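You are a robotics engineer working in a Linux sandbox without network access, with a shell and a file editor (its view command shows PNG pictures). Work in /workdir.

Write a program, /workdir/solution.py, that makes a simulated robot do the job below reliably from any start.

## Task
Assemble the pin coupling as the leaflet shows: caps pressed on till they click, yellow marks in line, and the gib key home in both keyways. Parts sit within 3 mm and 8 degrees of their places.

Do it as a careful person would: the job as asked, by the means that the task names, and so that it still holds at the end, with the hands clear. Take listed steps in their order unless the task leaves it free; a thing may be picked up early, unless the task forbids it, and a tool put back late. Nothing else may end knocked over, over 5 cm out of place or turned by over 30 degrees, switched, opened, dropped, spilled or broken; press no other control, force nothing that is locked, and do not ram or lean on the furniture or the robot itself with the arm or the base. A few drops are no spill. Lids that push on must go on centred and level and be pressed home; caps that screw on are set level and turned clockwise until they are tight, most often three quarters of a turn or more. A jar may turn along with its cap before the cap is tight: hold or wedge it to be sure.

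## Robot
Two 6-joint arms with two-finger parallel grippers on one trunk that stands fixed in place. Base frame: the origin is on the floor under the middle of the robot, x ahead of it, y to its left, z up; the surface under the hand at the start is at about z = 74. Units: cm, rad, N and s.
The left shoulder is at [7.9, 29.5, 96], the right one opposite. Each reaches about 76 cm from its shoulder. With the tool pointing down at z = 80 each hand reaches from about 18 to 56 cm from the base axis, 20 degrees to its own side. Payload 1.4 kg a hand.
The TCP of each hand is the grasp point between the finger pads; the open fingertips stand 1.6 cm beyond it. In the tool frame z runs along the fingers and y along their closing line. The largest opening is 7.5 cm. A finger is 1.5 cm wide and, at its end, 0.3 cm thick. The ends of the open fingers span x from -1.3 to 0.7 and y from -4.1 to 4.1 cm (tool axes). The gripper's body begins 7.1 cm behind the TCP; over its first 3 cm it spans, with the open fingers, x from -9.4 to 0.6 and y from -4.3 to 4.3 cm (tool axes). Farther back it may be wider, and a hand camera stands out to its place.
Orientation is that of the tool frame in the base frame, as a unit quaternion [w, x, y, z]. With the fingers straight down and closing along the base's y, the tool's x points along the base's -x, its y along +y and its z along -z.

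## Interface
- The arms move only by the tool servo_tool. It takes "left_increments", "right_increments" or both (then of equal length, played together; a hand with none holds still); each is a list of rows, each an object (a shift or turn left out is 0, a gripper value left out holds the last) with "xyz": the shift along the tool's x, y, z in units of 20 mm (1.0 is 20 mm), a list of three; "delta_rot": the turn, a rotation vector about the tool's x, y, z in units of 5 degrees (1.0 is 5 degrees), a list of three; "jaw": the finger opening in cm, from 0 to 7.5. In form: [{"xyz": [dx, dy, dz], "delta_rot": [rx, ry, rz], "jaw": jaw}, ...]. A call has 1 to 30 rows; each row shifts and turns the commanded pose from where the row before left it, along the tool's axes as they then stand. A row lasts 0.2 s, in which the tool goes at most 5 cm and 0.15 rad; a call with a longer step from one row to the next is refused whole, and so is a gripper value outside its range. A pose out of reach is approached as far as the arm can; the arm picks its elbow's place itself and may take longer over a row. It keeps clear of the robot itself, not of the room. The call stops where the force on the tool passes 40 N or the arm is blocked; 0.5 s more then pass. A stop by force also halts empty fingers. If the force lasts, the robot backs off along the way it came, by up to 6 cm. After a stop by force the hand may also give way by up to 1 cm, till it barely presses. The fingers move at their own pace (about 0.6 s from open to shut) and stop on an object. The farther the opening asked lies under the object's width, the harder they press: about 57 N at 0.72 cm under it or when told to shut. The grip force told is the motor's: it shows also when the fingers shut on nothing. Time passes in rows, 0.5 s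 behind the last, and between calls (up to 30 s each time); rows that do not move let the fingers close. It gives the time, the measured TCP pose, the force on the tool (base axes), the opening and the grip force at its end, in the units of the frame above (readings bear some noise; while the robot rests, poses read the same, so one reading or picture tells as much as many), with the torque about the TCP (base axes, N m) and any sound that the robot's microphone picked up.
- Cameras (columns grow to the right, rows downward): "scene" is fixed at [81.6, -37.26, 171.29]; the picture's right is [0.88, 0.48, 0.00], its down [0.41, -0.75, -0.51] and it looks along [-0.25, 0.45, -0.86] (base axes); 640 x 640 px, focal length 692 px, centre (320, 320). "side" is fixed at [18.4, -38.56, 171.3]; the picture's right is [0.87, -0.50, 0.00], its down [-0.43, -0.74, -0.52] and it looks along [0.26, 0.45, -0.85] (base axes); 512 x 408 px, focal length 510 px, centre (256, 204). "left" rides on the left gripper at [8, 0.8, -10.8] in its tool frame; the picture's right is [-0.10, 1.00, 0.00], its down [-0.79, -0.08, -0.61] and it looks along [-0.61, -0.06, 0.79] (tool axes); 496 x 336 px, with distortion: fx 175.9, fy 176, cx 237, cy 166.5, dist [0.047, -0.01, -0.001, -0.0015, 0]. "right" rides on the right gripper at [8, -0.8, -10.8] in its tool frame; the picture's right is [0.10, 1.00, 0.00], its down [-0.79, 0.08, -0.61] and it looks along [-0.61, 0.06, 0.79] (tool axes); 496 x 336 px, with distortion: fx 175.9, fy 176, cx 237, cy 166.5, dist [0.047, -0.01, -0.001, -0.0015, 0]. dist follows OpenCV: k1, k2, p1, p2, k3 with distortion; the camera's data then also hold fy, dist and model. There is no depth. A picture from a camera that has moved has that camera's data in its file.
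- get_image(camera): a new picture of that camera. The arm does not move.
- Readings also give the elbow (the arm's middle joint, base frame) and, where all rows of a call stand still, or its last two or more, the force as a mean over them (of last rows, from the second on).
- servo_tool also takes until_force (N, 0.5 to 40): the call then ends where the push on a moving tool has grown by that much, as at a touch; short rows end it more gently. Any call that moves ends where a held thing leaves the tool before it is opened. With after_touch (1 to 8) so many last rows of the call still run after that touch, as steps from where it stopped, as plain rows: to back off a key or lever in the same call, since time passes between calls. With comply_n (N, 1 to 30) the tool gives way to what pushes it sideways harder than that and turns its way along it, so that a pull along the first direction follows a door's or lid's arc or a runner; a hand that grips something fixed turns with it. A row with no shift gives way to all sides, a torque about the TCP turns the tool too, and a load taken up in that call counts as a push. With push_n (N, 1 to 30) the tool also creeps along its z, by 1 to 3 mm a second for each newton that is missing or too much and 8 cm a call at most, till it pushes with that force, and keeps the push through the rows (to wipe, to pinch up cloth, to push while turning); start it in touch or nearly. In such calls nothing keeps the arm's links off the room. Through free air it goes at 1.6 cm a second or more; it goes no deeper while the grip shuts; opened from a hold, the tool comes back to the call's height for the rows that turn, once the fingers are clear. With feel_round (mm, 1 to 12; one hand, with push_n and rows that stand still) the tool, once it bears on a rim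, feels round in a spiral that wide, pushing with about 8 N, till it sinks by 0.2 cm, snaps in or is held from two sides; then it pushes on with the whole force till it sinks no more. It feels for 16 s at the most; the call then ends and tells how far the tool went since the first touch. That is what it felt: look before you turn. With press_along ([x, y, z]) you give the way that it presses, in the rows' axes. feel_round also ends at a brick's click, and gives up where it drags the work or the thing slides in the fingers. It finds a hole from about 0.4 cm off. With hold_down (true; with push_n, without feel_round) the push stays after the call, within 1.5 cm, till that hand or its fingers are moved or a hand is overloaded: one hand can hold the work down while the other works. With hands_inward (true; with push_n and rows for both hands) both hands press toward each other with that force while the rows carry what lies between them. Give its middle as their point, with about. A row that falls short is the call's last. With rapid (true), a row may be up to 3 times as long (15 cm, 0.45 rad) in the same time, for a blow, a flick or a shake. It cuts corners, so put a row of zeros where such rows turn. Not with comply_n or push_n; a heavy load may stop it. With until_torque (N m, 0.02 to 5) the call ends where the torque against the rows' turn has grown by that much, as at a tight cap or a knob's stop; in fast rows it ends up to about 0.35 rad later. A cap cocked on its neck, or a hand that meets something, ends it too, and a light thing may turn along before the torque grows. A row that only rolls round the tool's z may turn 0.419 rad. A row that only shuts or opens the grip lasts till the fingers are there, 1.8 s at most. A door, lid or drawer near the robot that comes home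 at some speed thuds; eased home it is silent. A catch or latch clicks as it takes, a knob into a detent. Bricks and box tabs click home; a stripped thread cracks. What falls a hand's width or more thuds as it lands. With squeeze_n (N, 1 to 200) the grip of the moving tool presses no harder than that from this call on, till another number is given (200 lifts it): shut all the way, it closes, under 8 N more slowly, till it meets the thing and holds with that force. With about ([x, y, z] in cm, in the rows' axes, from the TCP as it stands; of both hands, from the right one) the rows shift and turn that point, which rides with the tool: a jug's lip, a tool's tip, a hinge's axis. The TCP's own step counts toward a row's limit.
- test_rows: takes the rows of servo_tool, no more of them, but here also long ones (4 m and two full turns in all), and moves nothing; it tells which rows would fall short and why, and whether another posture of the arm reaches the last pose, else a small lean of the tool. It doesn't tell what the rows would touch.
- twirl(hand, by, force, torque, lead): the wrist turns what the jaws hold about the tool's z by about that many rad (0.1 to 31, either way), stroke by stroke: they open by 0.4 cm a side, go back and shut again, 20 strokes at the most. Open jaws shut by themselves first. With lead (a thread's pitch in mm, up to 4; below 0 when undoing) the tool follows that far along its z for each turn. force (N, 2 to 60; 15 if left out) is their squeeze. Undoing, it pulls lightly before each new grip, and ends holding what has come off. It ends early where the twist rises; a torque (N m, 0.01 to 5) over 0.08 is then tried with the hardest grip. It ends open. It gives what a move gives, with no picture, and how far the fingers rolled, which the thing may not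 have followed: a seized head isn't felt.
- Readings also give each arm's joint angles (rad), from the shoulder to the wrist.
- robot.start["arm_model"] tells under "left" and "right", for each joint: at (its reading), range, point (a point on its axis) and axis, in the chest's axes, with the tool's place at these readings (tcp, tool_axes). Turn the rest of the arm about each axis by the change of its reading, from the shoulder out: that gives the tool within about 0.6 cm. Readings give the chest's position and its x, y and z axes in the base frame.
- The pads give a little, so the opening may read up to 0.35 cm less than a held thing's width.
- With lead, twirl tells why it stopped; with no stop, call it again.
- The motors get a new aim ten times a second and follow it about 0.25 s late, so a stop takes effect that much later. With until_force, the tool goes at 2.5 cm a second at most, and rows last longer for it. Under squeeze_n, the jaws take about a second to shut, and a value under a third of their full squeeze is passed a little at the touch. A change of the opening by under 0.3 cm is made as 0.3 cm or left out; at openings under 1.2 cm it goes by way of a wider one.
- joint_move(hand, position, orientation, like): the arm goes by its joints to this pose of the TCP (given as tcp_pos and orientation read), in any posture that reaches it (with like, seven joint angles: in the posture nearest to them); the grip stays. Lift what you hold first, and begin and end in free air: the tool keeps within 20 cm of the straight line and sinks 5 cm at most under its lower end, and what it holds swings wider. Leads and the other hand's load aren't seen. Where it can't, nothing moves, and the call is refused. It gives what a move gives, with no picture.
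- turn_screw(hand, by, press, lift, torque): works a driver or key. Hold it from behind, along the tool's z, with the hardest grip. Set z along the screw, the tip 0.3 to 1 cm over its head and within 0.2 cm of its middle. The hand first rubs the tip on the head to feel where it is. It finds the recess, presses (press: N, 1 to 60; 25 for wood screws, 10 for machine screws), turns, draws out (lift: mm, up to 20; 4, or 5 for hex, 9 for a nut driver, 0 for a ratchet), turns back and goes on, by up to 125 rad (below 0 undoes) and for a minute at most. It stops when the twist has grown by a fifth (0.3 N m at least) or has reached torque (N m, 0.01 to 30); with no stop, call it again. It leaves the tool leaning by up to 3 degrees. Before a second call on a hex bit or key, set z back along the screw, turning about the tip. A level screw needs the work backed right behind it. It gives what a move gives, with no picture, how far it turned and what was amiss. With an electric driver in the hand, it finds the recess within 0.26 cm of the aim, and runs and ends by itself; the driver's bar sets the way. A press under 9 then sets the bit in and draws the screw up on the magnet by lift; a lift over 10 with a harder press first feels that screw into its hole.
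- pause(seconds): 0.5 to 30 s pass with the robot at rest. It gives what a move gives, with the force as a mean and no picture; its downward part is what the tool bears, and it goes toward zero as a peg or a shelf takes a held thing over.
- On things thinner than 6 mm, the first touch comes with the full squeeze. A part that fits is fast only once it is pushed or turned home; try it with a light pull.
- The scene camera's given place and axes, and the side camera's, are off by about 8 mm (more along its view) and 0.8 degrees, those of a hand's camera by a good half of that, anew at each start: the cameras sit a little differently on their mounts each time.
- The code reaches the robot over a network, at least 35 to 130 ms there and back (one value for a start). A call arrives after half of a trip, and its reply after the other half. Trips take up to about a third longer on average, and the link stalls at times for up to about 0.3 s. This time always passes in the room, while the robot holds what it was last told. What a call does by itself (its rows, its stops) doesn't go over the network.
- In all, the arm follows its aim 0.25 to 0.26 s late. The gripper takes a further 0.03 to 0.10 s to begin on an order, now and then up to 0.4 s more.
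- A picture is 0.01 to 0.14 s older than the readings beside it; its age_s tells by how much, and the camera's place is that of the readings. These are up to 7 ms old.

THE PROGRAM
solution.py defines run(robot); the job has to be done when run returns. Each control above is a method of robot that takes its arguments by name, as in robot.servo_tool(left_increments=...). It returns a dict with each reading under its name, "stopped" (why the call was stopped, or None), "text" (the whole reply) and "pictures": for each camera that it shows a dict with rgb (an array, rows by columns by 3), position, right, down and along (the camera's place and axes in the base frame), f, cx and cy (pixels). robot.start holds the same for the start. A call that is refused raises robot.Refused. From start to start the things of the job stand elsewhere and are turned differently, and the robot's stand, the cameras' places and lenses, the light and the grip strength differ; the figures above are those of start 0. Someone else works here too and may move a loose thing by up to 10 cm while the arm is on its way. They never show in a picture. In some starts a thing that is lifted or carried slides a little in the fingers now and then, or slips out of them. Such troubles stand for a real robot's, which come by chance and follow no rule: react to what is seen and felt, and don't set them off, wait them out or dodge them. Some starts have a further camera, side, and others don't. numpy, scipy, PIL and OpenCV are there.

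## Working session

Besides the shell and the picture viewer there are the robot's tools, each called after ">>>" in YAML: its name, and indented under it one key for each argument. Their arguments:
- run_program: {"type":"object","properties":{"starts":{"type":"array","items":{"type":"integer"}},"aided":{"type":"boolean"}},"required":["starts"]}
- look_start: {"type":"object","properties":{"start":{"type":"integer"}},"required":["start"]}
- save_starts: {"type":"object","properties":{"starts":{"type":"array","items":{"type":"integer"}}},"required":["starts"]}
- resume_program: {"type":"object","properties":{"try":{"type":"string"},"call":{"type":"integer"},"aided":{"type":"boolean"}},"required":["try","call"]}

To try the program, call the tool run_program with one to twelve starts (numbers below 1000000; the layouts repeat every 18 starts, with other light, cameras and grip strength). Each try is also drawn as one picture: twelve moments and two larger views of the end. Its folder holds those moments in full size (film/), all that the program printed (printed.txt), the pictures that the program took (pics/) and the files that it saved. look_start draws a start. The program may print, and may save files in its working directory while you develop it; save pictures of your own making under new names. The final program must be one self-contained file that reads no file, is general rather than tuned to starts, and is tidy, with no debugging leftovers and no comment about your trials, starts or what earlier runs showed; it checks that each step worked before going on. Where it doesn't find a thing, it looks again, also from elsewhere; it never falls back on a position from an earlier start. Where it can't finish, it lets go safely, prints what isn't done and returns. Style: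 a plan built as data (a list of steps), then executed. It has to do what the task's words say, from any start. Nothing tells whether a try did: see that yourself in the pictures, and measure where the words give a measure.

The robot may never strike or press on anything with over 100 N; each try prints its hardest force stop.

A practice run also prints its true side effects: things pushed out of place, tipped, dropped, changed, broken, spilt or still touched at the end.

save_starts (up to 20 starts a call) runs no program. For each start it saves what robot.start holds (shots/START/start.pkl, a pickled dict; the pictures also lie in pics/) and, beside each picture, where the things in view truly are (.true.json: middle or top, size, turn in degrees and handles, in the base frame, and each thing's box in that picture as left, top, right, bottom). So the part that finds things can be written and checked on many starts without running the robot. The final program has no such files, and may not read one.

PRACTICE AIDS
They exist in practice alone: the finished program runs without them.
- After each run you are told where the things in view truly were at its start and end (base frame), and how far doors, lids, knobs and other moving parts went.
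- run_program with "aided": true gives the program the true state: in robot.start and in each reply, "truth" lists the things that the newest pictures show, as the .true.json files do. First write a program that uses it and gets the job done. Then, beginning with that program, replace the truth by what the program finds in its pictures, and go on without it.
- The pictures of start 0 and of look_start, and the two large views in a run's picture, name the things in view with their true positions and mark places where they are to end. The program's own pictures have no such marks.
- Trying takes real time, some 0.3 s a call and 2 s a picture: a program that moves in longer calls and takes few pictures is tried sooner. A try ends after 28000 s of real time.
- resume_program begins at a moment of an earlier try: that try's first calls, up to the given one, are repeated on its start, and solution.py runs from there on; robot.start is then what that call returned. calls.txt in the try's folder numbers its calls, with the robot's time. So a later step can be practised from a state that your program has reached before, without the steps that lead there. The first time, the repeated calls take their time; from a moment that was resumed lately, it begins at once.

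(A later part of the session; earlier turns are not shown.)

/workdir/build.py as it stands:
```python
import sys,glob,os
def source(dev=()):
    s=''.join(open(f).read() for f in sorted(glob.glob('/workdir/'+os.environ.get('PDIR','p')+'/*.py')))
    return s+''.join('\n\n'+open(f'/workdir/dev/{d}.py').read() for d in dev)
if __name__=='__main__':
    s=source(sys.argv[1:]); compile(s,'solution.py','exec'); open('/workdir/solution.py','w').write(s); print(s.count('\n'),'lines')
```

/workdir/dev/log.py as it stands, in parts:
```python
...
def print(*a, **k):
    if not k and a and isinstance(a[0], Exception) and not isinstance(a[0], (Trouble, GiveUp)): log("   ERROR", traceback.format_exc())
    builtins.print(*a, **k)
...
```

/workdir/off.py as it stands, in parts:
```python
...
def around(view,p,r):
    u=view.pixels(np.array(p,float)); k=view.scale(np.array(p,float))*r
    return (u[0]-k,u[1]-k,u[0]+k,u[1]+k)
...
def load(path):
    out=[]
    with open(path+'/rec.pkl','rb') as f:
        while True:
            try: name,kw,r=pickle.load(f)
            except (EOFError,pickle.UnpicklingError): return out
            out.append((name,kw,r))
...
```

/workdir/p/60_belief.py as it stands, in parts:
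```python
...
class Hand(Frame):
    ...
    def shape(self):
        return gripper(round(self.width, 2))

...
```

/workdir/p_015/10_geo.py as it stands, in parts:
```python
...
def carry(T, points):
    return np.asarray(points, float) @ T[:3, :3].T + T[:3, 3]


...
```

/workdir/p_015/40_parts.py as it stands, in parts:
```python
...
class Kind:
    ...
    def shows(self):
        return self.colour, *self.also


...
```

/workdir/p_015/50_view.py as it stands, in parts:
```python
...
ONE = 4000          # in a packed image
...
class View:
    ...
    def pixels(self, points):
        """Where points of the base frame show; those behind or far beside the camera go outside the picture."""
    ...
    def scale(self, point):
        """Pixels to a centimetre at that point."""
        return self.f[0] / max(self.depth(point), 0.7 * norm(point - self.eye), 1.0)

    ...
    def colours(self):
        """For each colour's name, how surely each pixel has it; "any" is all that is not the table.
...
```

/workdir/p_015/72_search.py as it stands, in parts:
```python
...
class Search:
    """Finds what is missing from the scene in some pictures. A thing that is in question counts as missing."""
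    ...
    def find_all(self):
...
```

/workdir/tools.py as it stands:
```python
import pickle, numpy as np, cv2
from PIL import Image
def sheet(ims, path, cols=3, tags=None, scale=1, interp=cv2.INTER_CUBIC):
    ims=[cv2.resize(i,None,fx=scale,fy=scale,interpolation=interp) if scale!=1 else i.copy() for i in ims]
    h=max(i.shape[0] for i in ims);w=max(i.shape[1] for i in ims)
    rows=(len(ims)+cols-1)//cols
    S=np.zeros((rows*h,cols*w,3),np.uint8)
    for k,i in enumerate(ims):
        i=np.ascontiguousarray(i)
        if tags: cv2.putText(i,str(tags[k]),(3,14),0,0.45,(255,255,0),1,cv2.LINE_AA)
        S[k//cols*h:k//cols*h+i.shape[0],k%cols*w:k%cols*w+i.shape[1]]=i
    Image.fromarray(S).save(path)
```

```bash
cd /workdir && cat p/60_belief.py; (for x in "90 871 915" "92 1015 1060" "99 892 940" "93 1097 1140" "95 823 870"; do set -- $x; timeout 250 python3 cap.py 015_start$1 gibkey $2 $3; done > v/cap1.txt 2>&1 &) ; (for x in "98 783 830" "100 997 1040" "103 796 840" "105 902 950" "91 697 720"; do set -- $x; timeout 250 python3 cap.py 015_start$1 gibkey $2 $3; done > v/cap2.txt 2>&1 &); sleep 120; cat v/cap1.txt v/cap2.txt
```

```text
# ---------------------------------------------------------------- what is known, and how well

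class Belief:
    """The joint covariance of the errors of all frames."""

    def __init__(self):
        self.P, self.members, self.stamp = np.zeros((0, 0)), [], 0

    def add(self, member, spread):
        member.at = len(self.P) + np.arange(len(spread))
        self.P = block_diag(self.P, spread)
        self.members.append(member)

    def drop(self, member):
        self.members.remove(member)
        self.P = np.delete(np.delete(self.P, member.at, 0), member.at, 1)
        for other in self.members:
            if other.at[0] > member.at[0]:
                other.at = other.at - len(member.at)

    def loosen(self, at, spread, keep=1.0):
        self.P[at] *= np.reshape(keep, (-1, 1))
        self.P[:, at] *= keep
        self.P[np.ix_(at, at)] += spread

    def recast(self, at, A):
        """These errors are A times all the errors from now on."""
        self.P[at] = A @ self.P
        self.P[:, at] = self.P @ A.T

    def absorb(self, A, H, g):
        """Learns that H A errors = g, where H is the information."""
        PA = self.P @ A.T
        gain = PA @ np.linalg.inv(np.eye(len(H)) + H @ A @ PA)
        self.P -= gain @ H @ PA.T
        self.P = (self.P + self.P.T) / 2
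        errors = gain @ g
        for member in self.members:
            member.correct(errors[member.at])
        self.stamp += 1


class Frame:
    """A pose in a parent frame, or in the base frame if there is none."""

    def __init__(self, belief, local, spread, parent=None):
        self.belief, self.local, self.parent, self.stamp = belief, local, parent, None
        belief.add(self, spread)

    @property
    def T(self):
        if self.stamp != self.belief.stamp:
            self.world, self.stamp = self.locate(), self.belief.stamp
        return self.world

    def locate(self):
        return self.parent.T @ self.local if self.parent else self.local

    def correct(self, errors):
        self.local = self.local @ twist(errors)

    def rates(self):
        """The twist in the base frame that each error gives this frame."""
        J = self.parent.rates() if self.parent else np.zeros((6, len(self.belief.P)))
        J[:, self.at] += adjoint(self.T)
        return J

    def rates_from(self, other):
        """The same in its own frame, as seen from another."""
        return adjoint(inv(self.T)) @ (self.rates() - (other.rates() if other else 0))

    def doubt(self, other=None):
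        A = self.rates_from(other)
        return A @ self.belief.P @ A.T

    def attach(self, parent):
        """From now on it moves with that parent."""
        self.belief.recast(self.at, self.rates_from(parent))
        self.local, self.parent = inv(parent.T) @ self.T if parent else self.T, parent

    def copy(self):
        """A frame that stays where this one is now."""
        twin = Frame(self.belief, self.T, np.zeros((6, 6)))
        self.belief.recast(twin.at, self.rates_from(None))
        return twin

    def loosen(self, spread):
        self.belief.loosen(self.at, spread)

    def rebase(self, V):
        """The pose V in this frame is the frame from now on."""
        self.belief.recast(self.at, adjoint(inv(V)) @ np.eye(len(self.belief.P))[self.at])
        self.local = self.local @ V
        self.belief.stamp += 1

    def reset(self, local, spread, parent=None):
        """Forgets what was known of it."""
        self.belief.loosen(self.at, spread, 0.0)
        self.local, self.parent = local, parent
        self.belief.stamp += 1


class Thing(Frame):
    def __init__(self, belief, kind, local, spread, parent=None):
        super().__init__(belief, local, spread, parent)
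        self.kind, self.state, self.merit = kind, "loose" if kind.holds else "fixed", 0.0
        self.turn_known = kind is not SHAFT
        self.checked = False     # whether it is sure how it rests
        self.depth = 0.0         # how far it has to be lifted to come free

    @property
    def middle(self):
        return carry(self.T, self.kind.shape.middle)


OFFSETS = np.radians([0.6, 0.6, 0.6, 2.5, 2.0, 2.5])        # how far each joint may be from its motor's angle
SAGS = np.radians([0.3, 0.0, 0.4, 0.8])                     # how far joints 2 to 5 give under their usual load
DRIFT = np.radians([0.1, 0.12, 0.15, 0.25, 0.25, 0.25])     # how far each joint strays from the model with posture
JITTER = np.radians([0.11, 0.06, 0.06, 0.09, 0.08, 0.08])   # and from one move to the next
PLAY = np.radians([0.11, 0, 0, 0, 0, 0])                    # how far its link trails its reading
LAG = np.radians([0.03, 0.2, 0.07, 0.21, 0.2, 0.2])         # and its reading its command

# The robot tells the tool's place with a fixed shift, which makes up for the offsets in its usual posture.
SHIFT, SHIFT_RATES = (0, 0, 0.3), np.degrees([[0, 0.3, 0.6, 0.42, 0, 0], [0] * 6, [0, 0.3, 0.23, -0.06, 0, 0]])


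class Hand(Frame):
    """The true tool frame of one arm. Its errors: a shift, 6 joint offsets, 4 sags and 6 passing joint errors."""

    def __init__(self, belief, name, reply):
        sizes = np.diag(np.r_[0.25, 0.3, 0.2, OFFSETS, np.radians([0.5] * 4), DRIFT])
        sizes[:3, 3:9] = SHIFT_RATES * OFFSETS
        super().__init__(belief, None, sizes @ sizes.T)
        self.name, self.side = name, SIDES[name]
        self.errors, self.play, self.lag = np.r_[SHIFT, np.zeros(6), SAGS, np.zeros(6)], np.zeros(6), np.zeros(6)
        self.held, self.hold, self.finger_looks = None, None, 0
        self.read(reply)
        self.idle = self.force     # what the force reads while nothing pushes on the hand
        self.camera = Frame(belief, mount_of(self.side), spread_of(0.3, 0.3, 0.7, 0.45, 0.45, 0.45), self)

    def read(self, reply):
        w, x, y, z = reply[self.name + "_orientation"]
        self.told = pose(reply[self.name + "_tcp_pos"], Rotation.from_quat([x, y, z, w]).as_matrix())
        self.width, self.force = reply[self.name + "_grip_width"], np.array(reply[self.name + "_ft_force"])
        self.correct(0.0)
        self.shares = self.shares_at(self.q)
        self.belief.stamp += 1

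    def correct(self, errors):
        self.errors = self.errors + errors
        self.q = angles_of(self.side, shifted(self.told, self.errors[:3]))     # of the motors

    def shares_at(self, q):
        """How each of the arm's errors adds to each joint's angle."""
        tool, places, axes = chain(self.side, q)
        rates = sag_rates(places, axes, tool, self.held.kind.mass if self.held else 0.0)
        return np.c_[np.zeros((6, 3)), np.eye(6), np.eye(6)[:, 1:5] * rates, np.eye(6)]

    @property
    def true_q(self):
        return self.q + self.shares @ self.errors - self.play

    def locate(self):
        tool, self.places, self.axes = chain(self.side, self.true_q)
        return tool

    def rates(self):
        self.locate()
        J = np.zeros((6, len(self.belief.P)))
        J[:, self.at] = np.r_[np.cross(self.places, self.axes).T, self.axes.T] @ self.shares
        J[:3, self.at[:3]] = np.eye(3)
        return J

    def stir(self, travel, strain=1.0):
        """After a move in which the joints went that far, the passing errors are known less well."""
        keep = 0.97 * math.exp(-norm(travel) / 0.6)
        self.errors[-6:] *= keep
        self.belief.loosen(self.at[-6:], np.diag((1 - keep ** 2) * DRIFT ** 2 + (strain * JITTER) ** 2), keep)
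        self.belief.stamp += 1

    def reading_for(self, q):
        """Where the motors stand, but for their play, when the joints truly stand at q."""
        return q - self.shares_at(q - self.shares @ self.errors) @ self.errors

    def leeway_at(self, q):
        """How far the joints and their motors are from their limits when the joints truly stand at q."""
        return min(leeway(q - self.shares @ self.errors), (HIGH - q).min() + 0.03, (q - LOW).min() + 0.03)

    @property
    def shape(self):
        return gripper(round(self.width, 2))

    def grips(self, hold):
        return 0.7 * hold.width - 0.2 < self.width < hold.width + 0.3

    def balls(self, q=None):
        """The balls round the arm at true joint angles, and round where its motors then put it."""
        q = self.true_q if q is None else q
        return np.array([arm_balls(self.side, q), arm_balls(self.side, q - self.shares @ self.errors)])

    def allow_slip(self, shift, angle, along_sight=0.0):
        """The held part may have slid and turned between the pads, and more so where the hand's camera can't tell."""
        pads = inv(self.held.local) @ pose(carry(self.held.local, self.hold.pinch))
        sight = np.r_[along_sight * unit(carry(inv(self.held.local), self.camera.local[:3, 3]) - self.hold.pinch), 0, 0, 0]
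        self.held.loosen(spread_in(pads, spread_of(shift, 0.1 * shift, shift, 0.1 * angle, angle, 0.1 * angle)) + np.outer(sight, sight))


def arm_balls(side, q):
    """Balls that take in an arm: x, y, z and radius."""
    tool, places, axes = chain(side, q)
    links = [(places[1], places[2], 4.5), (places[2], places[3], 5.5), (places[3], places[4], 5.0),
             (places[4], carry(tool, (-4.4, 0, -7)), 5.5)]
    balls = [np.r_[a + (b - a) * s, r] for a, b, r in links for s in np.linspace(0, 1, int(norm(b - a) / 4) + 2)]
    hand = [(-1.5, 0, -2, 3.8), (-4.4, 4, -6.5, 4.5), (-4.4, -4, -6.5, 4.5), (3.5, 0, -12, 1.8), (8.4, 0, -11.8, 2.5)]
    balls.append(np.r_[places[4] + WRIST_MOTOR * axes[4], 3.5])
    return np.array(balls + [np.r_[carry(tool, b[:3]), b[3]] for b in hand])


def arm_shape(side, q):
    """An arm's links, the motor on its wrist and its camera, roughly, in the base frame."""
    tool, places, axes = chain(side, q)
    star = np.vstack([np.eye(3), -np.eye(3), unit(block((-1, 1), (-1, 1), (-1, 1)).corners)])
    links = [(a, b, 5.0) for a, b in zip(places[1:4], places[2:5])] + [(places[4], places[4] + WRIST_MOTOR * axes[4], 4.5)]
    return Shape(*[Hull(np.vstack([a + r * star, b + r * star])) for a, b, r in links],
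                 *[Hull(carry(tool, solid.corners)) for solid in HAND_CAMERA])
saved 881 6
saved 892 4
saved 793 6
saved 817 12
saved 1008 6
saved 1025 6
saved 1037 4
```

```bash
cd /workdir && cat >> off.py <<'EOF'
_load_pk=load_pk
def load_pk(path):
    out=_load_pk(path); S=out[0] if isinstance(out,tuple) else out
    for m in getattr(getattr(S,'scene',S),'hands',{}).values():
        if len(m.errors)==16: m.correct=lambda e:None
    return out
def true_at(run,n,prefix,S=None):
    "true entries of a name, last seen up to call n"
    out={}
    for name,kw,r in load('runs/'+run)[:n+1]:
        for t in (r.get('truth') or []) if isinstance(r,dict) else []:
            if t['name'].startswith(prefix): out=t
    return out
EOF
sleep 200; cat v/cap1.txt v/cap2.txt; ps aux | grep cap.py | head
```

```text
saved 881 6
saved 892 4
saved 1025 6
saved 1038 5
saved 1047 5
saved 902 6
saved 930 14
saved 1108 6
saved 1136 14
saved 833 6
saved 857 12
saved 793 6
saved 817 12
saved 1008 6
saved 1025 6
saved 1037 4
saved 807 6
saved 835 14
saved 912 6
saved 929 6
saved 947 6
saved 708 6
agent     6827  0.0  0.0   4320  2664 ?        S    23:24   0:00 grep cap.py
```

```bash
cd /workdir && cat > t87.py <<'EOF'
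"colour maps round a true thing in a dumped search: t87 prefix PKL..."
from off import *
def truth_in(path,prefix,S):
    run,n=path.split('search_')[1][:-4].rsplit('_',1); rec=load('runs/'+run); tr=None; best=1e9
    for i,(name,kw,r) in enumerate(rec):
        for t in (r.get('truth') or []) if isinstance(r,dict) else []:
            if t['name'].startswith(prefix) and t['tilt']>25 and abs(i-int(n))<best: tr,best=t,abs(i-int(n))
    return tr
if __name__=='__main__':
  rows=[]
  for path in sys.argv[2:]:
    S,views=load_pk(path); tr=truth_in(path,sys.argv[1],S); print(path,tr and {k:tr[k] for k in ('centre','tilt','yaw','size')})
    if not tr: continue
    p=np.array(tr['centre']); vs=sorted([v for v in views if v.shows(v.pixels(p))],key=lambda v:-v.scale(p))
    row=[]
    for v in vs[:2]+vs[-1:]:
        x0,y0,x1,y1=[max(int(a),0) for a in around(v,p,3.5)]
        ims=[v.rgb[y0:y1,x0:x1]]+[np.dstack([np.clip(v.colours[c][y0:y1,x0:x1]/ONE*255,0,255).astype(np.uint8) for c in cs]) for cs in (('tan','grey','dark'),)]
        row+=[cv2.resize(np.ascontiguousarray(i),(170,170),interpolation=cv2.INTER_CUBIC) for i in ims]
    rows.append(np.hstack(row))
  cv2.imwrite('v/a.png',np.vstack(rows)[...,::-1])
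EOF
python3 t87.py gib v/search_015_start90_881.pkl v/search_015_start92_1025.pkl v/search_015_start99_902.pkl v/search_015_start93_1108.pkl v/search_015_start95_833.pkl v/search_015_start98_793.pkl v/search_015_start100_1008.pkl v/search_015_start103_807.pkl v/search_015_start105_912.pkl v/search_015_start91_708.pkl
```

```text
v/search_015_start90_881.pkl {'centre': [53.8, 26.0, 74.3], 'tilt': 90, 'yaw': -134.0, 'size': [1.4, 0.6, 3.9]}
v/search_015_start92_1025.pkl {'centre': [44.4, 1.8, 74.7], 'tilt': 90, 'yaw': 130.0, 'size': [1.4, 0.6, 3.9]}
v/search_015_start99_902.pkl {'centre': [55.7, 17.9, 74.3], 'tilt': 90, 'yaw': -69.0, 'size': [1.4, 0.6, 3.9]}
v/search_015_start93_1108.pkl {'centre': [53.6, -2.8, 74.3], 'tilt': 90, 'yaw': -126.0, 'size': [1.4, 0.6, 3.9]}
v/search_015_start95_833.pkl {'centre': [47.0, 8.1, 74.3], 'tilt': 90, 'yaw': -57.0, 'size': [1.4, 0.6, 3.9]}
v/search_015_start98_793.pkl {'centre': [45.5, -3.0, 74.3], 'tilt': 90, 'yaw': 154.0, 'size': [1.4, 0.6, 3.9]}
v/search_015_start100_1008.pkl {'centre': [50.4, 9.9, 74.3], 'tilt': 90, 'yaw': -175.0, 'size': [1.4, 0.6, 3.9]}
v/search_015_start103_807.pkl {'centre': [60.8, 13.5, 74.3], 'tilt': 90, 'yaw': 5.0, 'size': [1.4, 0.6, 3.9]}
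v/search_015_start105_912.pkl {'centre': [60.3, 6.7, 74.3], 'tilt': 90, 'yaw': 27.0, 'size': [1.4, 0.6, 3.9]}
v/search_015_start91_708.pkl {'centre': [51.7, 13.4, 74.3], 'tilt': 90, 'yaw': -35.0, 'size': [1.4, 0.6, 3.9]}
```

View /workdir/v/a.png

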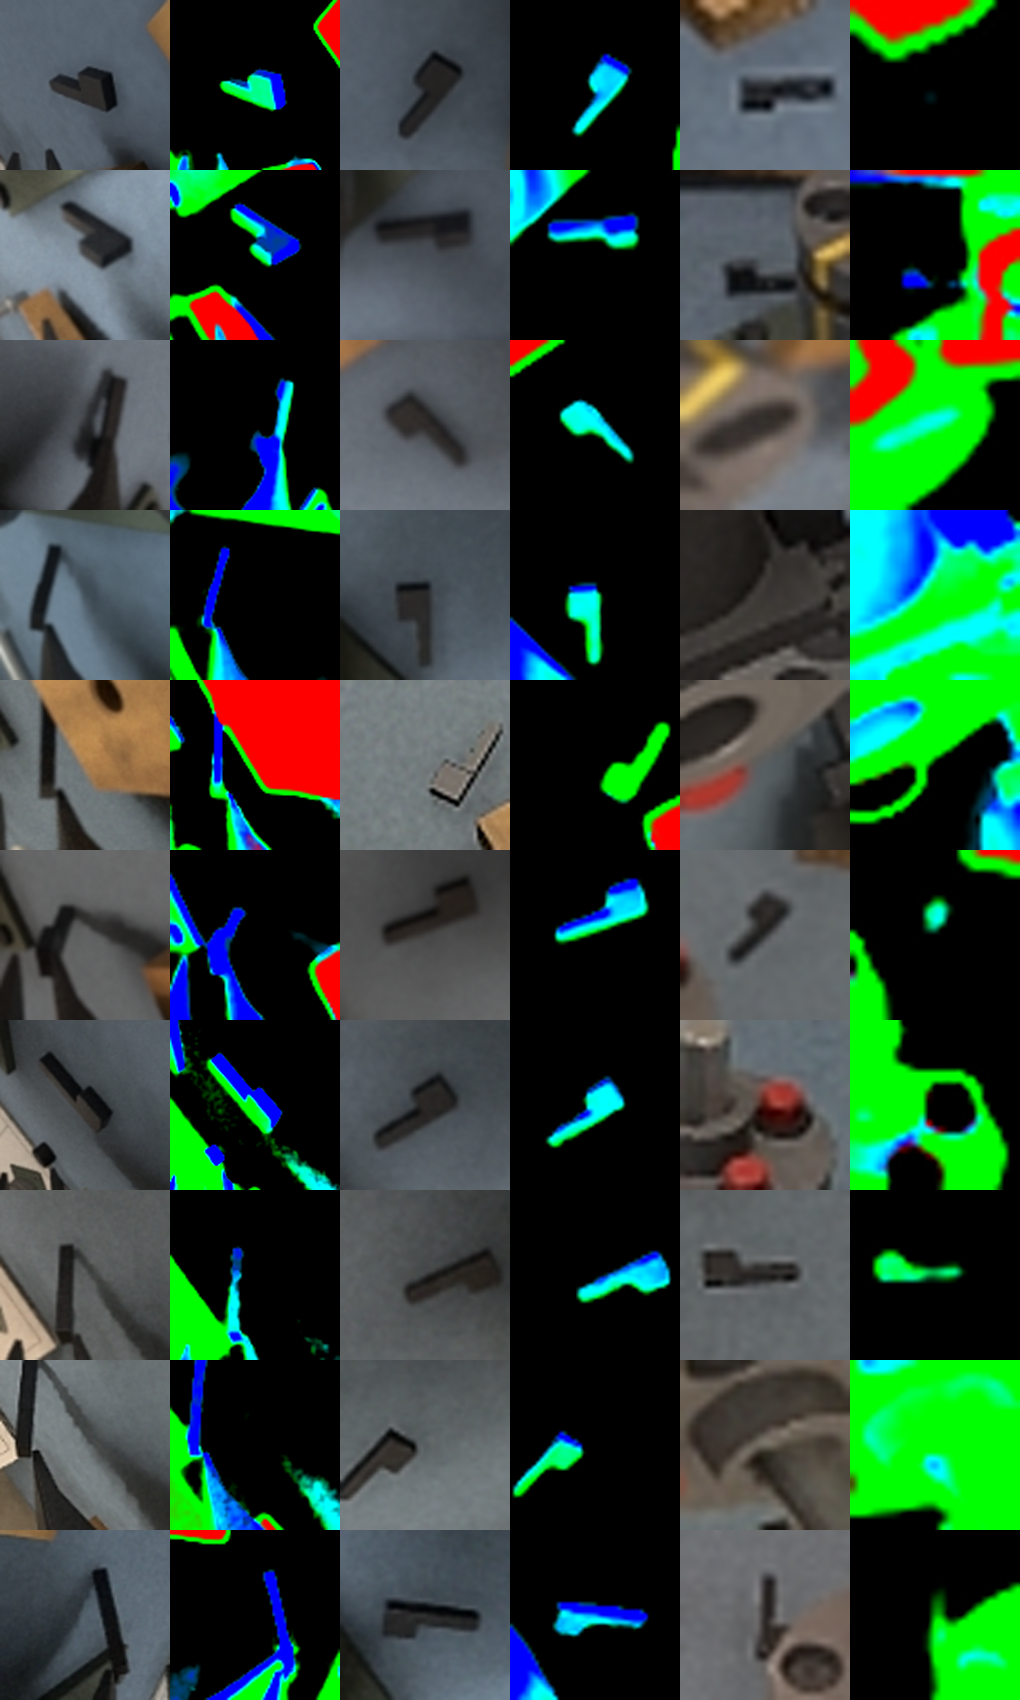

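```bash
cd /workdir && cat p/80_motion.py | sed -n 1,150p; for d in runs/01[0-5]_* runs/00[5-9]_*; do [ -f $d/log.txt ] && grep -H -E "slipped|dropped|left the" $d/log.txt | head -3 | cut -c1-130; done
```

```text
# ---------------------------------------------------------------- moving

TAKE_UP = rad(0.03)       # a joint's play is taken up for a move longer than this
LEAST_TURN = rad(1.2)     # the wrist's friction swallows a smaller turn
STIFFNESS = 13.0          # N for each cm that the hand is pushed up from its aim
TOUCH_FORCE = 8.0


class Trouble(Exception):
    """A step didn't go as it should."""


class GiveUp(Exception):
    """A step can't be done."""


def rows_through(poses):
    """The rows of servo_tool that lead from the first of some poses through the others."""
    rows = []
    for a, b in zip(poses, poses[1:]):
        step = twist_of(inv(a) @ b)
        n = math.ceil(max(norm(step[:3]) / 4.8, norm(step[3:]) / 0.145, 0.1))
        rows += [{"xyz": (turn(-i * step[3:] / n) @ step[:3] / n / 2).tolist(),
                  "delta_rot": (np.degrees(step[3:]) / n / 5).tolist()} for i in range(n)]
    return rows


def trailing(behind, way, most):
    """How far something that follows the joints loosely is behind them after they have gone a way."""
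    for step in np.diff(way, axis=0):
        behind = np.clip(behind + step, -most, most)
    return behind


def steadied(hand, T, point):
    """A tool pose with the hand's present turn if that is too near to mend; a point in its frame keeps its place."""
    R = hand.T[:3, :3]
    return T if norm(turn_of(R.T @ T[:3, :3])) > LEAST_TURN else pose(carry(T, point) - R @ point, R)


class Motion:
    """Moves the hands to true poses, making up for the arms' errors, play and friction."""

    def __init__(self, robot, scene):
        self.robot, self.scene, self.clicks = robot, scene, 0

    def other(self, hand):
        return next(other for other in self.scene.hands.values() if other is not hand)

    def call(self, hand, rows, **options):
        """Plays some rows and takes in the readings. Returns whether it went unstopped."""
        before = hand.q
        try:
            reply = self.robot.servo_tool(**{hand.name + "_increments": rows}, **options)
        except self.robot.Refused as refusal:
            raise Trouble(f"a move was refused: {refusal}") from None
        for each in self.scene.hands.values():
            each.read(reply)
        self.clicks += any(sound in str(reply.get("heard")) for sound in ("snap", "click"))
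        hand.play = trailing(hand.play, [before, hand.q], PLAY)
        hand.lag = np.where(abs(hand.q - before) > TAKE_UP, np.sign(hand.q - before) * LAG, hand.lag)
        hand.stir(hand.q - before, 3 if reply["stopped"] or "push_n" in options else 1)
        if hand.held and not hand.grips(hand.hold):
            self.scene.lose(hand.held)
            name, hand.held = hand.held.kind.name, None
            raise Trouble(f"the {name} left the fingers")
        return not reply["stopped"]

    def play(self, hand, way, jaw=None, **options):
        """Takes a hand through true joint angles. Returns whether it got there."""
        q, (play, lag), first = hand.true_q, (hand.play, hand.lag), (hand.play, hand.lag)
        readings, aims = [hand.q], [hand.q + lag]
        for target in way:
            sense = np.sign(target - q)
            q, play, lag = np.where(abs(target - q) > TAKE_UP, (target, sense * PLAY, sense * LAG), (q, play, lag))
            readings.append(hand.reading_for(target) + play)
            aims.append(readings[-1] + lag)
        rows = rows_through([chain(hand.side, aim)[0] for aim in aims])
        if jaw is not None:
            rows[0]["jaw"] = float(min(jaw, 7.5))
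        if not all(self.call(hand, rows[at:at + 30], **options) for at in range(0, len(rows), 30)):
            return False
        hand.play, hand.lag = trailing(first[0], readings[:-1] + [hand.q], PLAY), trailing(first[1], aims, LAG)
        self.scene.belief.stamp += 1
        return norm((chain(hand.side, way[-1])[0] - hand.T)[:3, 3]) < 1.5

    def jaw(self, hand, width, **options):
        self.call(hand, [{"jaw": float(min(width, 7.5))}], **options)

    def line(self, hand, *poses, step=1.0, partly=False, **options):
        """Goes straight from pose to pose; if partly, no farther than the arm reaches."""
        way = [q for a, b in zip((hand.T, *poses), poses) for q in straight(hand.side, a, b, step)]
        least = min(-0.035, hand.leeway_at(hand.true_q) - 0.005)
        within = list(takewhile(lambda q: hand.leeway_at(q) > least, way))
        if len(within) < len(way) and not partly:
            raise Trouble(f"the {hand.name} hand can't reach that far")
        return bool(within) and self.play(hand, within, **options)

    def lower(self, hand, T, force, step=0.3, up=Z):
        """Goes level to over a pose and then down to it, unless it touches something first."""
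        return self.line(hand, shifted(T, up * (up @ (hand.T - T)[:3, 3])), T, step=step, until_force=force)

    def rise(self, hand, free, height, up=Z):
        """Draws the hand straight up until it is free, and on to a height; a load on it swallows part of a lift."""
        clear, goal = shifted(hand.T, free * up), hover_of(hand, hand.T, height)
        for _ in range(3):
            self.line(hand, *[clear] * bool(hand.T[2, 3] < clear[2, 3]), goal, step=0.7, partly=True)
            if hand.T[2, 3] > goal[2, 3] - 0.5:
                return

    def press(self, hand, force, up, **options):
        """Pushes down with a force and takes the load off again."""
        self.call(hand, [{"xyz": [0, 0, 0]}] * 5, push_n=force, press_along=(-up @ hand.T[:3, :3]).tolist(), **options)
        load = (hand.force - hand.idle) @ up
        if load > 4:
            self.line(hand, shifted(hand.T, (load - 2) / STIFFNESS * up))

    def travel(self, hand, T, then=None, jaw=None):
        """Goes to a pose by a clear way. The other hand makes room there, and at the pose that comes then."""
        other, needed = self.other(hand), balls_at(hand, T, T if then is None else then)
        for attempt, care in enumerate((1.0, 1.0, 0.5, 0.1)):
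            if attempt or balls_gap(other.balls(), needed) < ARM_GAP:
                if not self.park(other, needed, 5.0 * attempt) or attempt > 2:
                    self.park(hand)
                    self.park(other, needed, 5.0 * attempt)
            way = find_way(Room(self.scene), hand, other, T, max(hand.width, jaw or 0), care)
            if way and self.play(hand, way, jaw):
                return
            needed = np.concatenate([needed, hand.balls()], axis=1)
        raise Trouble(f"no way for the {hand.name} hand")

    def park(self, hand, needed=None, spare=0.0):
        """Draws a hand back, so far that the balls that the other arm needs are free, if it can with some to spare."""
        room = Room(self.scene)
        parks = [(math.inf if needed is None else balls_gap(balls_at(hand, T), needed) - ARM_GAP, T)
                 for T in parks_of(hand.side) if room.hand_gap(T, hand.width) > 1]
        for care, (gap, T) in product(CARES, sorted(parks, key=lambda park: max(spare - park[0], 0))):
            if gap > 0 and norm((hand.T - T)[:3, 3]) < 2:
                return True
            way = gap > 0 and find_way(room, hand, self.other(hand), T, hand.width, care)
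            if way:
                return self.play(hand, way)
        return False

    def park_both(self):
        """Returns whether both hands are drawn back."""
        left, right = self.scene.hands.values()
        return (self.park(left) & self.park(right)) or (self.park(left) & self.park(right))
runs/010_start39/log.txt:[157 193s]    STOP stopped in row 8 (right hand): the held thing left the tool; the commanded pose is now
runs/010_start39/log.txt:[157 193s]    TROUBLE the buffer left the fingers
runs/010_start39/log.txt:[286 301s]    STOP stopped in row 4 (left hand): the held thing left the tool; the commanded pose is now 
runs/010_start43/log.txt:[38 59s]    STOP stopped in row 5 (left hand): the held thing left the tool; the commanded pose is now th
runs/010_start43/log.txt:[38 59s]    TROUBLE the centring piece left the fingers
runs/010_start50/log.txt:[40 56s]    STOP stopped in row 4 (left hand): the held thing left the tool; the commanded pose is now th
runs/010_start50/log.txt:[40 56s]    TROUBLE the centring piece left the fingers
runs/014_start79/log.txt:[175 228s]    TROUBLE the pin left the fingers
runs/014_start79/log.txt:[676 900s]    TROUBLE the shaft left the fingers
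runs/014_start83/log.txt:[172 206s]    TROUBLE the pin left the fingers
runs/014_start84/log.txt:[588 585s]    TROUBLE the cap left the fingers
runs/014_start85/log.txt:[852 984s]    TROUBLE the cap left the fingers
runs/014_start85/log.txt:[974 1145s]    TROUBLE the shaft left the fingers
runs/015_start103/log.txt:[462 635s]    TROUBLE the cap left the fingers
runs/015_start105/log.txt:[166 265s]    TROUBLE the pin left the fingers
runs/015_start105/log.txt:[195 324s]    TROUBLE the pin left the fingers
runs/015_start95/log.txt:[37 62s]    TROUBLE the centring piece left the fingers
runs/015_start95/log.txt:[37 62s] LAYFAIL Trouble('the centring piece left the fingers')
```

```bash
cd /workdir && cat dev/log.py | head -70; grep -h FOUND runs/015_start99/log.txt | tail -22 | cut -c1-200
```

```text
LOG = open("log.txt", "a") if "OFFLINE" not in globals() else sys.stdout
DEV = {}
def log(*a):
    r = DEV["robot"]
    print(f"[{r.n} {r.clock:.0f}s]", *a, file=LOG, flush=True)
def _wrap(cls, name, before=None, after=None):
    f = getattr(cls, name)
    def g(self, *a, **k):
        if before: before(self, *a, **k)
        r = f(self, *a, **k)
        if after: after(self, r, *a, **k)
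        return r
    setattr(cls, name, g)
def _sig(t, o): return np.sqrt(np.diag(t.doubt(o)))[:3] * 10
def _st(T): return f"tilt {deg(tilt_of(T)):.0f} head {deg(wrap(azimuth(T[:3, 1]) - math.pi / 2)):.0f}"
_wrap(Worker, "grasp", before=lambda s, t, st: log("PICK", t.kind.name, t.T[:3, 3], "lying" * (not is_upright(t.T)), st.hand.name, _st(st.tool(t.T)), "open", round(st.opening, 2), "cost", round(st.cost, 1)),
      after=lambda s, r, t, st: log(" picked w", st.hand.width, "grip err mm/deg", twist_of(inv(st.grip.local) @ t.local) * ([10] * 3 + [57.3] * 3)))
_wrap(Worker, "put", before=lambda s, h, seat: log("PUT", h.held.kind.name, seat.T[:3, 3], seat.rims, seat.parent and seat.parent.kind.name))
_wrap(Worker, "judge", after=lambda s, r, se, t, p: log(" judge", round(r, 2), [round(float(Search(s.scene, [v], t).worth()[0]), 2) for v in se], "at", offset(t, p) * 10, "lean", round(deg(angle_between(t.T[:3, 2], Z)))))
_wrap(Worker, "insert", after=lambda s, r, h, *a, **k: log(" insert ->", r, k))
_wrap(Worker, "press_again", before=lambda s, t, seat: log("AGAIN", t.kind.name, offset(t, seat) * 10))
_wrap(Lookout, "confirm", after=lambda s, v, h, t, *a: log("  confirm", t.T[:3, 3], "rate/sur", t in v.seen and (round(float(v.seen[t].rate), 2), round(float(v.seen[t].surprise), 1)), "sig", _sig(t, h)))
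_wrap(Lookout, "find_keyway", after=lambda s, r, t: log(" KEYWAY", round(deg(azimuth(t.T[:3, 1])), 1), "base", round(deg(azimuth(s.scene.all(BASE)[0].T[:3, 1])), 1)))
def _obs(s, views, h, seat, t):
    o = inv(seat.T) @ t.T
    log("  obs off", seat.T[:3, :3] @ o[:3, 3] * 10, "lean", round(deg(angle_between(o[:3, 2], Z)), 1), ("yaw %.1f" % deg(azimuth(o[:3, 0]))) * t.kind.keyed, "sig", _sig(t, seat.parent),
        " | ".join(" ".join(f"{x.kind.name[:3]}:{f.rate:.2f}/{f.surprise:.0f}" for x, f in v.seen.items() if x in (t, seat.parent) or x.kind is BASE) for v in views))
_wrap(Worker, "observe", after=_obs)
def _call(s, _, h, rows, **k):
    r = DEV["robot"].last
    extra = [l for l in r["text"].split("\n") if not l.split(":")[0].strip() in r and l.strip() and "joints allow" not in l]
    new = {k: v for k, v in r.items() if k not in DEV["robot"].start and k != "stopped" and "allow" not in k and "mean" not in k and "so far" not in k}
    if r["stopped"] or extra or new or "push_n" in k: log("   STOP", k, str(r["stopped"])[:260].replace("the force on the tool changed by as much as was asked; the commanded pose now lies on the row's line, as far along as the tool got", "force"), "F", h.force - h.idle, [e[:200] for e in extra[:4] if e != r["stopped"]], new)
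_wrap(Motion, "call", after=_call)
_wrap(Lookout, "watch", after=lambda s, r, h, T, *a: log("  watch from", s.motion.other(h).camera.T[:3, 3] - T[:3, 3], h.name, _st(T)))
def _things(s, r, *a, **k): log("SEARCHED", [(t.kind.name[:6], t.T[:2, 3].round().astype(int).tolist(), round(float(t.merit), 1)) for t in s.scene.things if t.state != "seated"])
_wrap(Lookout, "search", after=_things)
def _found(s, t, v, uv, kinds):
    if len(s.views) <= 3 and s.scene.all(LEAFLET) or t and not t.checked:
        log(" FOUND" if len(s.views) > 3 else " INSPECTED", t and (t.kind.name, t.middle, "axis", t.T[:3, 2], round(float(t.merit), 2), [round(float(v.seen[t].rate), 2) if t in v.seen else None for v in s.views[:3]]))
_wrap(Search, "explain", after=_found)
_wrap(Scene, "forget", before=lambda s, t: log("   forget", t.kind.name, t.T[:3, 3]))
_wrap(Scene, "mind_slide", after=lambda s, r, v, h: r and log("   SLIP", h.held.kind.name, "own" * (v.frame is h.camera)))
import builtins
def print(*a, **k):
    if not k and a and isinstance(a[0], Exception) and not isinstance(a[0], (Trouble, GiveUp)): log("   ERROR", traceback.format_exc())
    builtins.print(*a, **k)
_init = Trouble.__init__
Trouble.__init__ = lambda s, *a: (_init(s, *a), log("   TROUBLE", *a))[0]
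if "STEPS" in globals(): PLAN = PLAN[:STEPS]
_SHARED = {f"{k.name}{i}": x for k in FIXTURES + PARTS + (LEAFLET,) for i, x in enumerate((k, *k.holds))}
_SHARED.update({c.__name__: c for c in (Worker, Scene, Motion, Lookout, Belief, Frame, Thing, Hand, Seat)})
def save_state(worker, done, path):
    p = pickle.Pickler(open(path, "wb")); ids = {id(v): k for k, v in _SHARED.items()}; ids[id(DEV["robot"])] = "robot"
    p.persistent_id = lambda o: ids.get(id(o)); p.dump((worker, done))
def load_state(f):
    p = pickle.Unpickler(f); p.persistent_load = lambda k: DEV["robot"] if k == "robot" else _SHARED[k]
    return p.load()
_carry = carry_out
def carry_out(worker, step, done):
    if step.name in done: return
    log("STEP", step.name)
    try:
        if "OFFLINE" not in globals(): save_state(worker, done, f"state_{DEV['robot'].n}_{step.name.replace(' ', '')}.pkl")
    except Exception as e: log("NOSTATE", repr(e))
    _carry(worker, step, done)
_run = run
def run(robot):
    DEV["robot"] = robot = Recorder(robot) if "OFFLINE" not in globals() else robot
    try:
[978 1492s]  FOUND ('gib key', array([ 26.79, -16.05,  74.3 ]), 'axis', array([0.03, 1.  , 0.  ]), 0.95, [None, 0.42, None])
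[978 1492s]  FOUND ('gib key', array([ 26.74, -20.89,  74.3 ]), 'axis', array([ 0.03, -1.  ,  0.  ]), 0.89, [None, 0.38, None])
[989 1528s]  FOUND ('gib key', array([27.33, 13.78, 74.3 ]), 'axis', array([-0.01, -1.  , -0.  ]), 0.9, [0.39, None, 0.71])
[1005 1571s]  FOUND ('centring piece', array([36.04, 22.92, 77.1 ]), 'axis', array([0., 0., 1.]), 0.95, [None, None, None])
[1005 1571s]  FOUND ('gib key', array([ 27.14, -14.91,  74.3 ]), 'axis', array([-0.15,  0.99, -0.  ]), 0.96, [None, 0.44, None])
[1005 1571s]  FOUND ('gib key', array([26.99, -9.44, 74.3 ]), 'axis', array([-0.06, -1.  , -0.  ]), 0.9, [None, 0.42, None])
[1005 1571s]  FOUND ('gib key', array([27.26, 18.68, 74.29]), 'axis', array([ 0.02,  1.  , -0.  ]), 0.76, [0.4, None, 0.44])
[1023 1634s]  FOUND ('gib key', array([26.98, -4.93, 74.29]), 'axis', array([ 0.06,  1.  , -0.  ]), 0.76, [0.35, 0.44, None])
[1040 1692s]  FOUND ('gib key', array([27.07, -0.09, 74.29]), 'axis', array([ 0.01, -1.  , -0.  ]), 0.77, [0.42, 0.59, None])
[1056 1751s]  FOUND ('pin', array([ 26.66, -39.89,  74.73]), 'axis', array([ 0.15,  0.98, -0.15]), 0.76, [None, None, None])
[1073 1815s]  FOUND ('gib key', array([27.14, 10.54, 74.3 ]), 'axis', array([0.09, 1.  , 0.  ]), 0.8, [None, None, 0.67])
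[1073 1815s]  FOUND ('gib key', array([27.19,  5.59, 74.28]), 'axis', array([ 0.02,  1.  , -0.  ]), 0.76, [0.44, None, 0.81])
[1073 1815s]  FOUND ('gib key', array([27.28, 15.77, 74.29]), 'axis', array([-0., -1., -0.]), 1.15, [0.39, None, 0.7])
[1073 1815s]  FOUND ('gib key', array([27.04, -6.62, 74.28]), 'axis', array([-0., -1., -0.]), 0.79, [0.61, 0.49, None])
[1090 1878s]  FOUND ('gib key', array([ 75.01, -51.7 ,  74.3 ]), 'axis', array([-1., -0.,  0.]), 0.98, [None, None, None])
[1090 1878s]  FOUND ('gib key', array([ 68.09, -55.96,  74.3 ]), 'axis', array([ 1., -0.,  0.]), 0.99, [None, None, None])
[1090 1878s]  FOUND ('gib key', array([ 79.4 , -48.15,  74.3 ]), 'axis', array([-1.,  0., -0.]), 1.04, [None, None, None])
[1090 1878s]  FOUND ('gib key', array([ 64.  , -59.23,  74.3 ]), 'axis', array([ 0.09, -1.  , -0.  ]), 1.02, [None, None, None])
[1106 1937s]  FOUND ('gib key', array([ 30.56, -58.96,  74.3 ]), 'axis', array([-1.  , -0.08, -0.  ]), 0.92, [None, None, None])
[1122 1996s]  FOUND ('shaft', array([ 56.2, -59. ,  75. ]), 'axis', array([ 1.  , -0.01,  0.  ]), 0.85, [None, None, None])
[1122 1996s]  FOUND ('gib key', array([ 71.59, -54.53,  74.3 ]), 'axis', array([ 0.52, -0.86,  0.  ]), 1.12, [None, None, None])
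[1139 2057s]  FOUND ('gib key', array([ 26.12, -11.03,  74.3 ]), 'axis', array([ 0.03, -1.  ,  0.  ]), 0.87, [None, None, None])
```

```bash
cd /workdir && cat > t88.py <<'EOF'
from off import *
ims=[]
for path in sys.argv[1:]:
    S,views=load_pk(path); m=np.zeros((100,180,3),np.uint8)
    if not len(S.bare): Search(S,views).find_all()
    m[(S.bare[:,0]-10).astype(int),(S.bare[:,1]+90).astype(int)]=120
    for t in S.things:
        c=carry(t.T,t.kind.shape.corners); cv2.polylines(m,[cv2.convexHull(np.c_[c[:,1]+90,c[:,0]-10].astype(np.int32))],True,(0,255,0))
    print(path,S.ends,S.bare[:,0].min(),S.bare[:,0].max())
    ims.append(cv2.resize(m,None,fx=2,fy=2,interpolation=cv2.INTER_NEAREST))
cv2.imwrite('v/a.png',np.vstack([np.hstack(ims[i:i+3]) for i in range(0,len(ims)-2,3)]))
EOF
python3 t88.py v/search_015_start90_881.pkl v/search_015_start92_1025.pkl v/search_015_start99_902.pkl v/search_015_start93_1108.pkl v/search_015_start95_833.pkl v/search_015_start98_793.pkl v/search_015_start100_1008.pkl v/search_015_start103_807.pkl v/search_015_start105_912.pkl; cat p/74_room.py | head -60
```

```text
v/search_015_start90_881.pkl (np.float64(-53.0), np.float64(69.0)) 26.0 98.0
v/search_015_start92_1025.pkl (np.float64(-67.0), np.float64(54.0)) 21.0 92.0
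v/search_015_start99_902.pkl (np.float64(-57.0), np.float64(65.0)) 27.0 98.0
v/search_015_start93_1108.pkl (np.float64(-73.0), np.float64(49.0)) 28.0 98.0
v/search_015_start95_833.pkl (np.float64(-67.0), np.float64(55.0)) 17.0 86.0
v/search_015_start98_793.pkl (np.float64(-76.0), np.float64(45.0)) 17.0 87.0
v/search_015_start100_1008.pkl (np.float64(-63.0), np.float64(59.0)) 27.0 98.0
v/search_015_start103_807.pkl (np.float64(-62.0), np.float64(60.0)) 28.0 99.0
v/search_015_start105_912.pkl (np.float64(-64.0), np.float64(58.0)) 26.0 98.0


# ---------------------------------------------------------------- room to move in

STAND = Shape(block((-20, 16.5), (-44, 44), (0, 86)), block((-20, 11), (-36, 36), (0, 130)))
ARM_GAP = 5.0       # between the balls of the two arms
TRAVEL_GAP = 1.5    # round a travelling hand
SAFE_HEIGHT = TABLE + 8.5     # over all loose things, wherever they may be
CARES = (1.0, 0.5, 0.1)       # shares of the usual room round the hand and its joints, to be tried in turn


class Room:
    """What the hands have to keep clear of, as it stands now."""

    def __init__(self, scene, but=None, care=1.0):
        placed = [(STAND, pose())] + [(thing.kind.shape, thing.T) for thing in scene.things
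                                      if thing is not but and thing.state != "held"]
        self.shapes = [(shape, inv(T)) for shape, T in placed]
        self.middles = np.array([carry(T, shape.middle) for shape, T in placed])
        self.radii = np.array([shape.radius for shape, _ in placed])
        self.right_end, self.left_end = scene.ends
        self.need = care * hand_skin()[:, 4]

    def gap(self, points, need):
        """The least room to spare, up to 3 cm, round points that each need some."""
        _, y, z = points.T
        gap = min(3.0, (np.minimum(z - TABLE, np.minimum(self.left_end - y, y - self.right_end)) - need).min())
        near = cdist(self.middles, points) < self.radii[:, None] + need + gap
        for i in np.flatnonzero(near.any(1)):
            shape, back = self.shapes[i]
            gap = min(gap, (shape.distance(carry(back, points[near[i]])) - (need + 0 * y)[near[i]]).min())
        return gap

    def hand_gap(self, T, width):
        return self.gap(carry(T, hand_points(width)), self.need)


def hand_points(width):
    return hand_skin()[:, :3] + np.outer(hand_skin()[:, 3] * width / 2, Y)


def balls_gap(ours, theirs):
    return min((cdist(a[:, :3], b[:, :3]) - a[:, 3:] - b[:, 3]).min() for a, b in zip(ours, theirs))


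def balls_at(hand, *poses):
    return np.concatenate([hand.balls(angles_of(hand.side, T)) for T in poses], axis=1)


def straight(side, start, end, step):
    """The joint angles along a straight move."""
    shift, spin = end[:3, 3] - start[:3, 3], turn_of(start[:3, :3].T @ end[:3, :3])
    n = max(1, math.ceil(norm(shift) / step), math.ceil(norm(spin) / 0.1))
    return [angles_of(side, pose(start[:3, 3] + s * shift, start[:3, :3] @ turn(s * spin))) for s in np.arange(1, n + 1) / n]


def raised(hand, T, height):
    """A pose lifted to at least that height, and drawn toward the shoulder as far as it then has to be."""
    inward = unit((root_of(hand.side) - T[:3, 3]) * (1, 1, 0))
    for back in (0, 1, 2, 4, 7, 11, -3, -6) if height > T[2, 3] else ():
```

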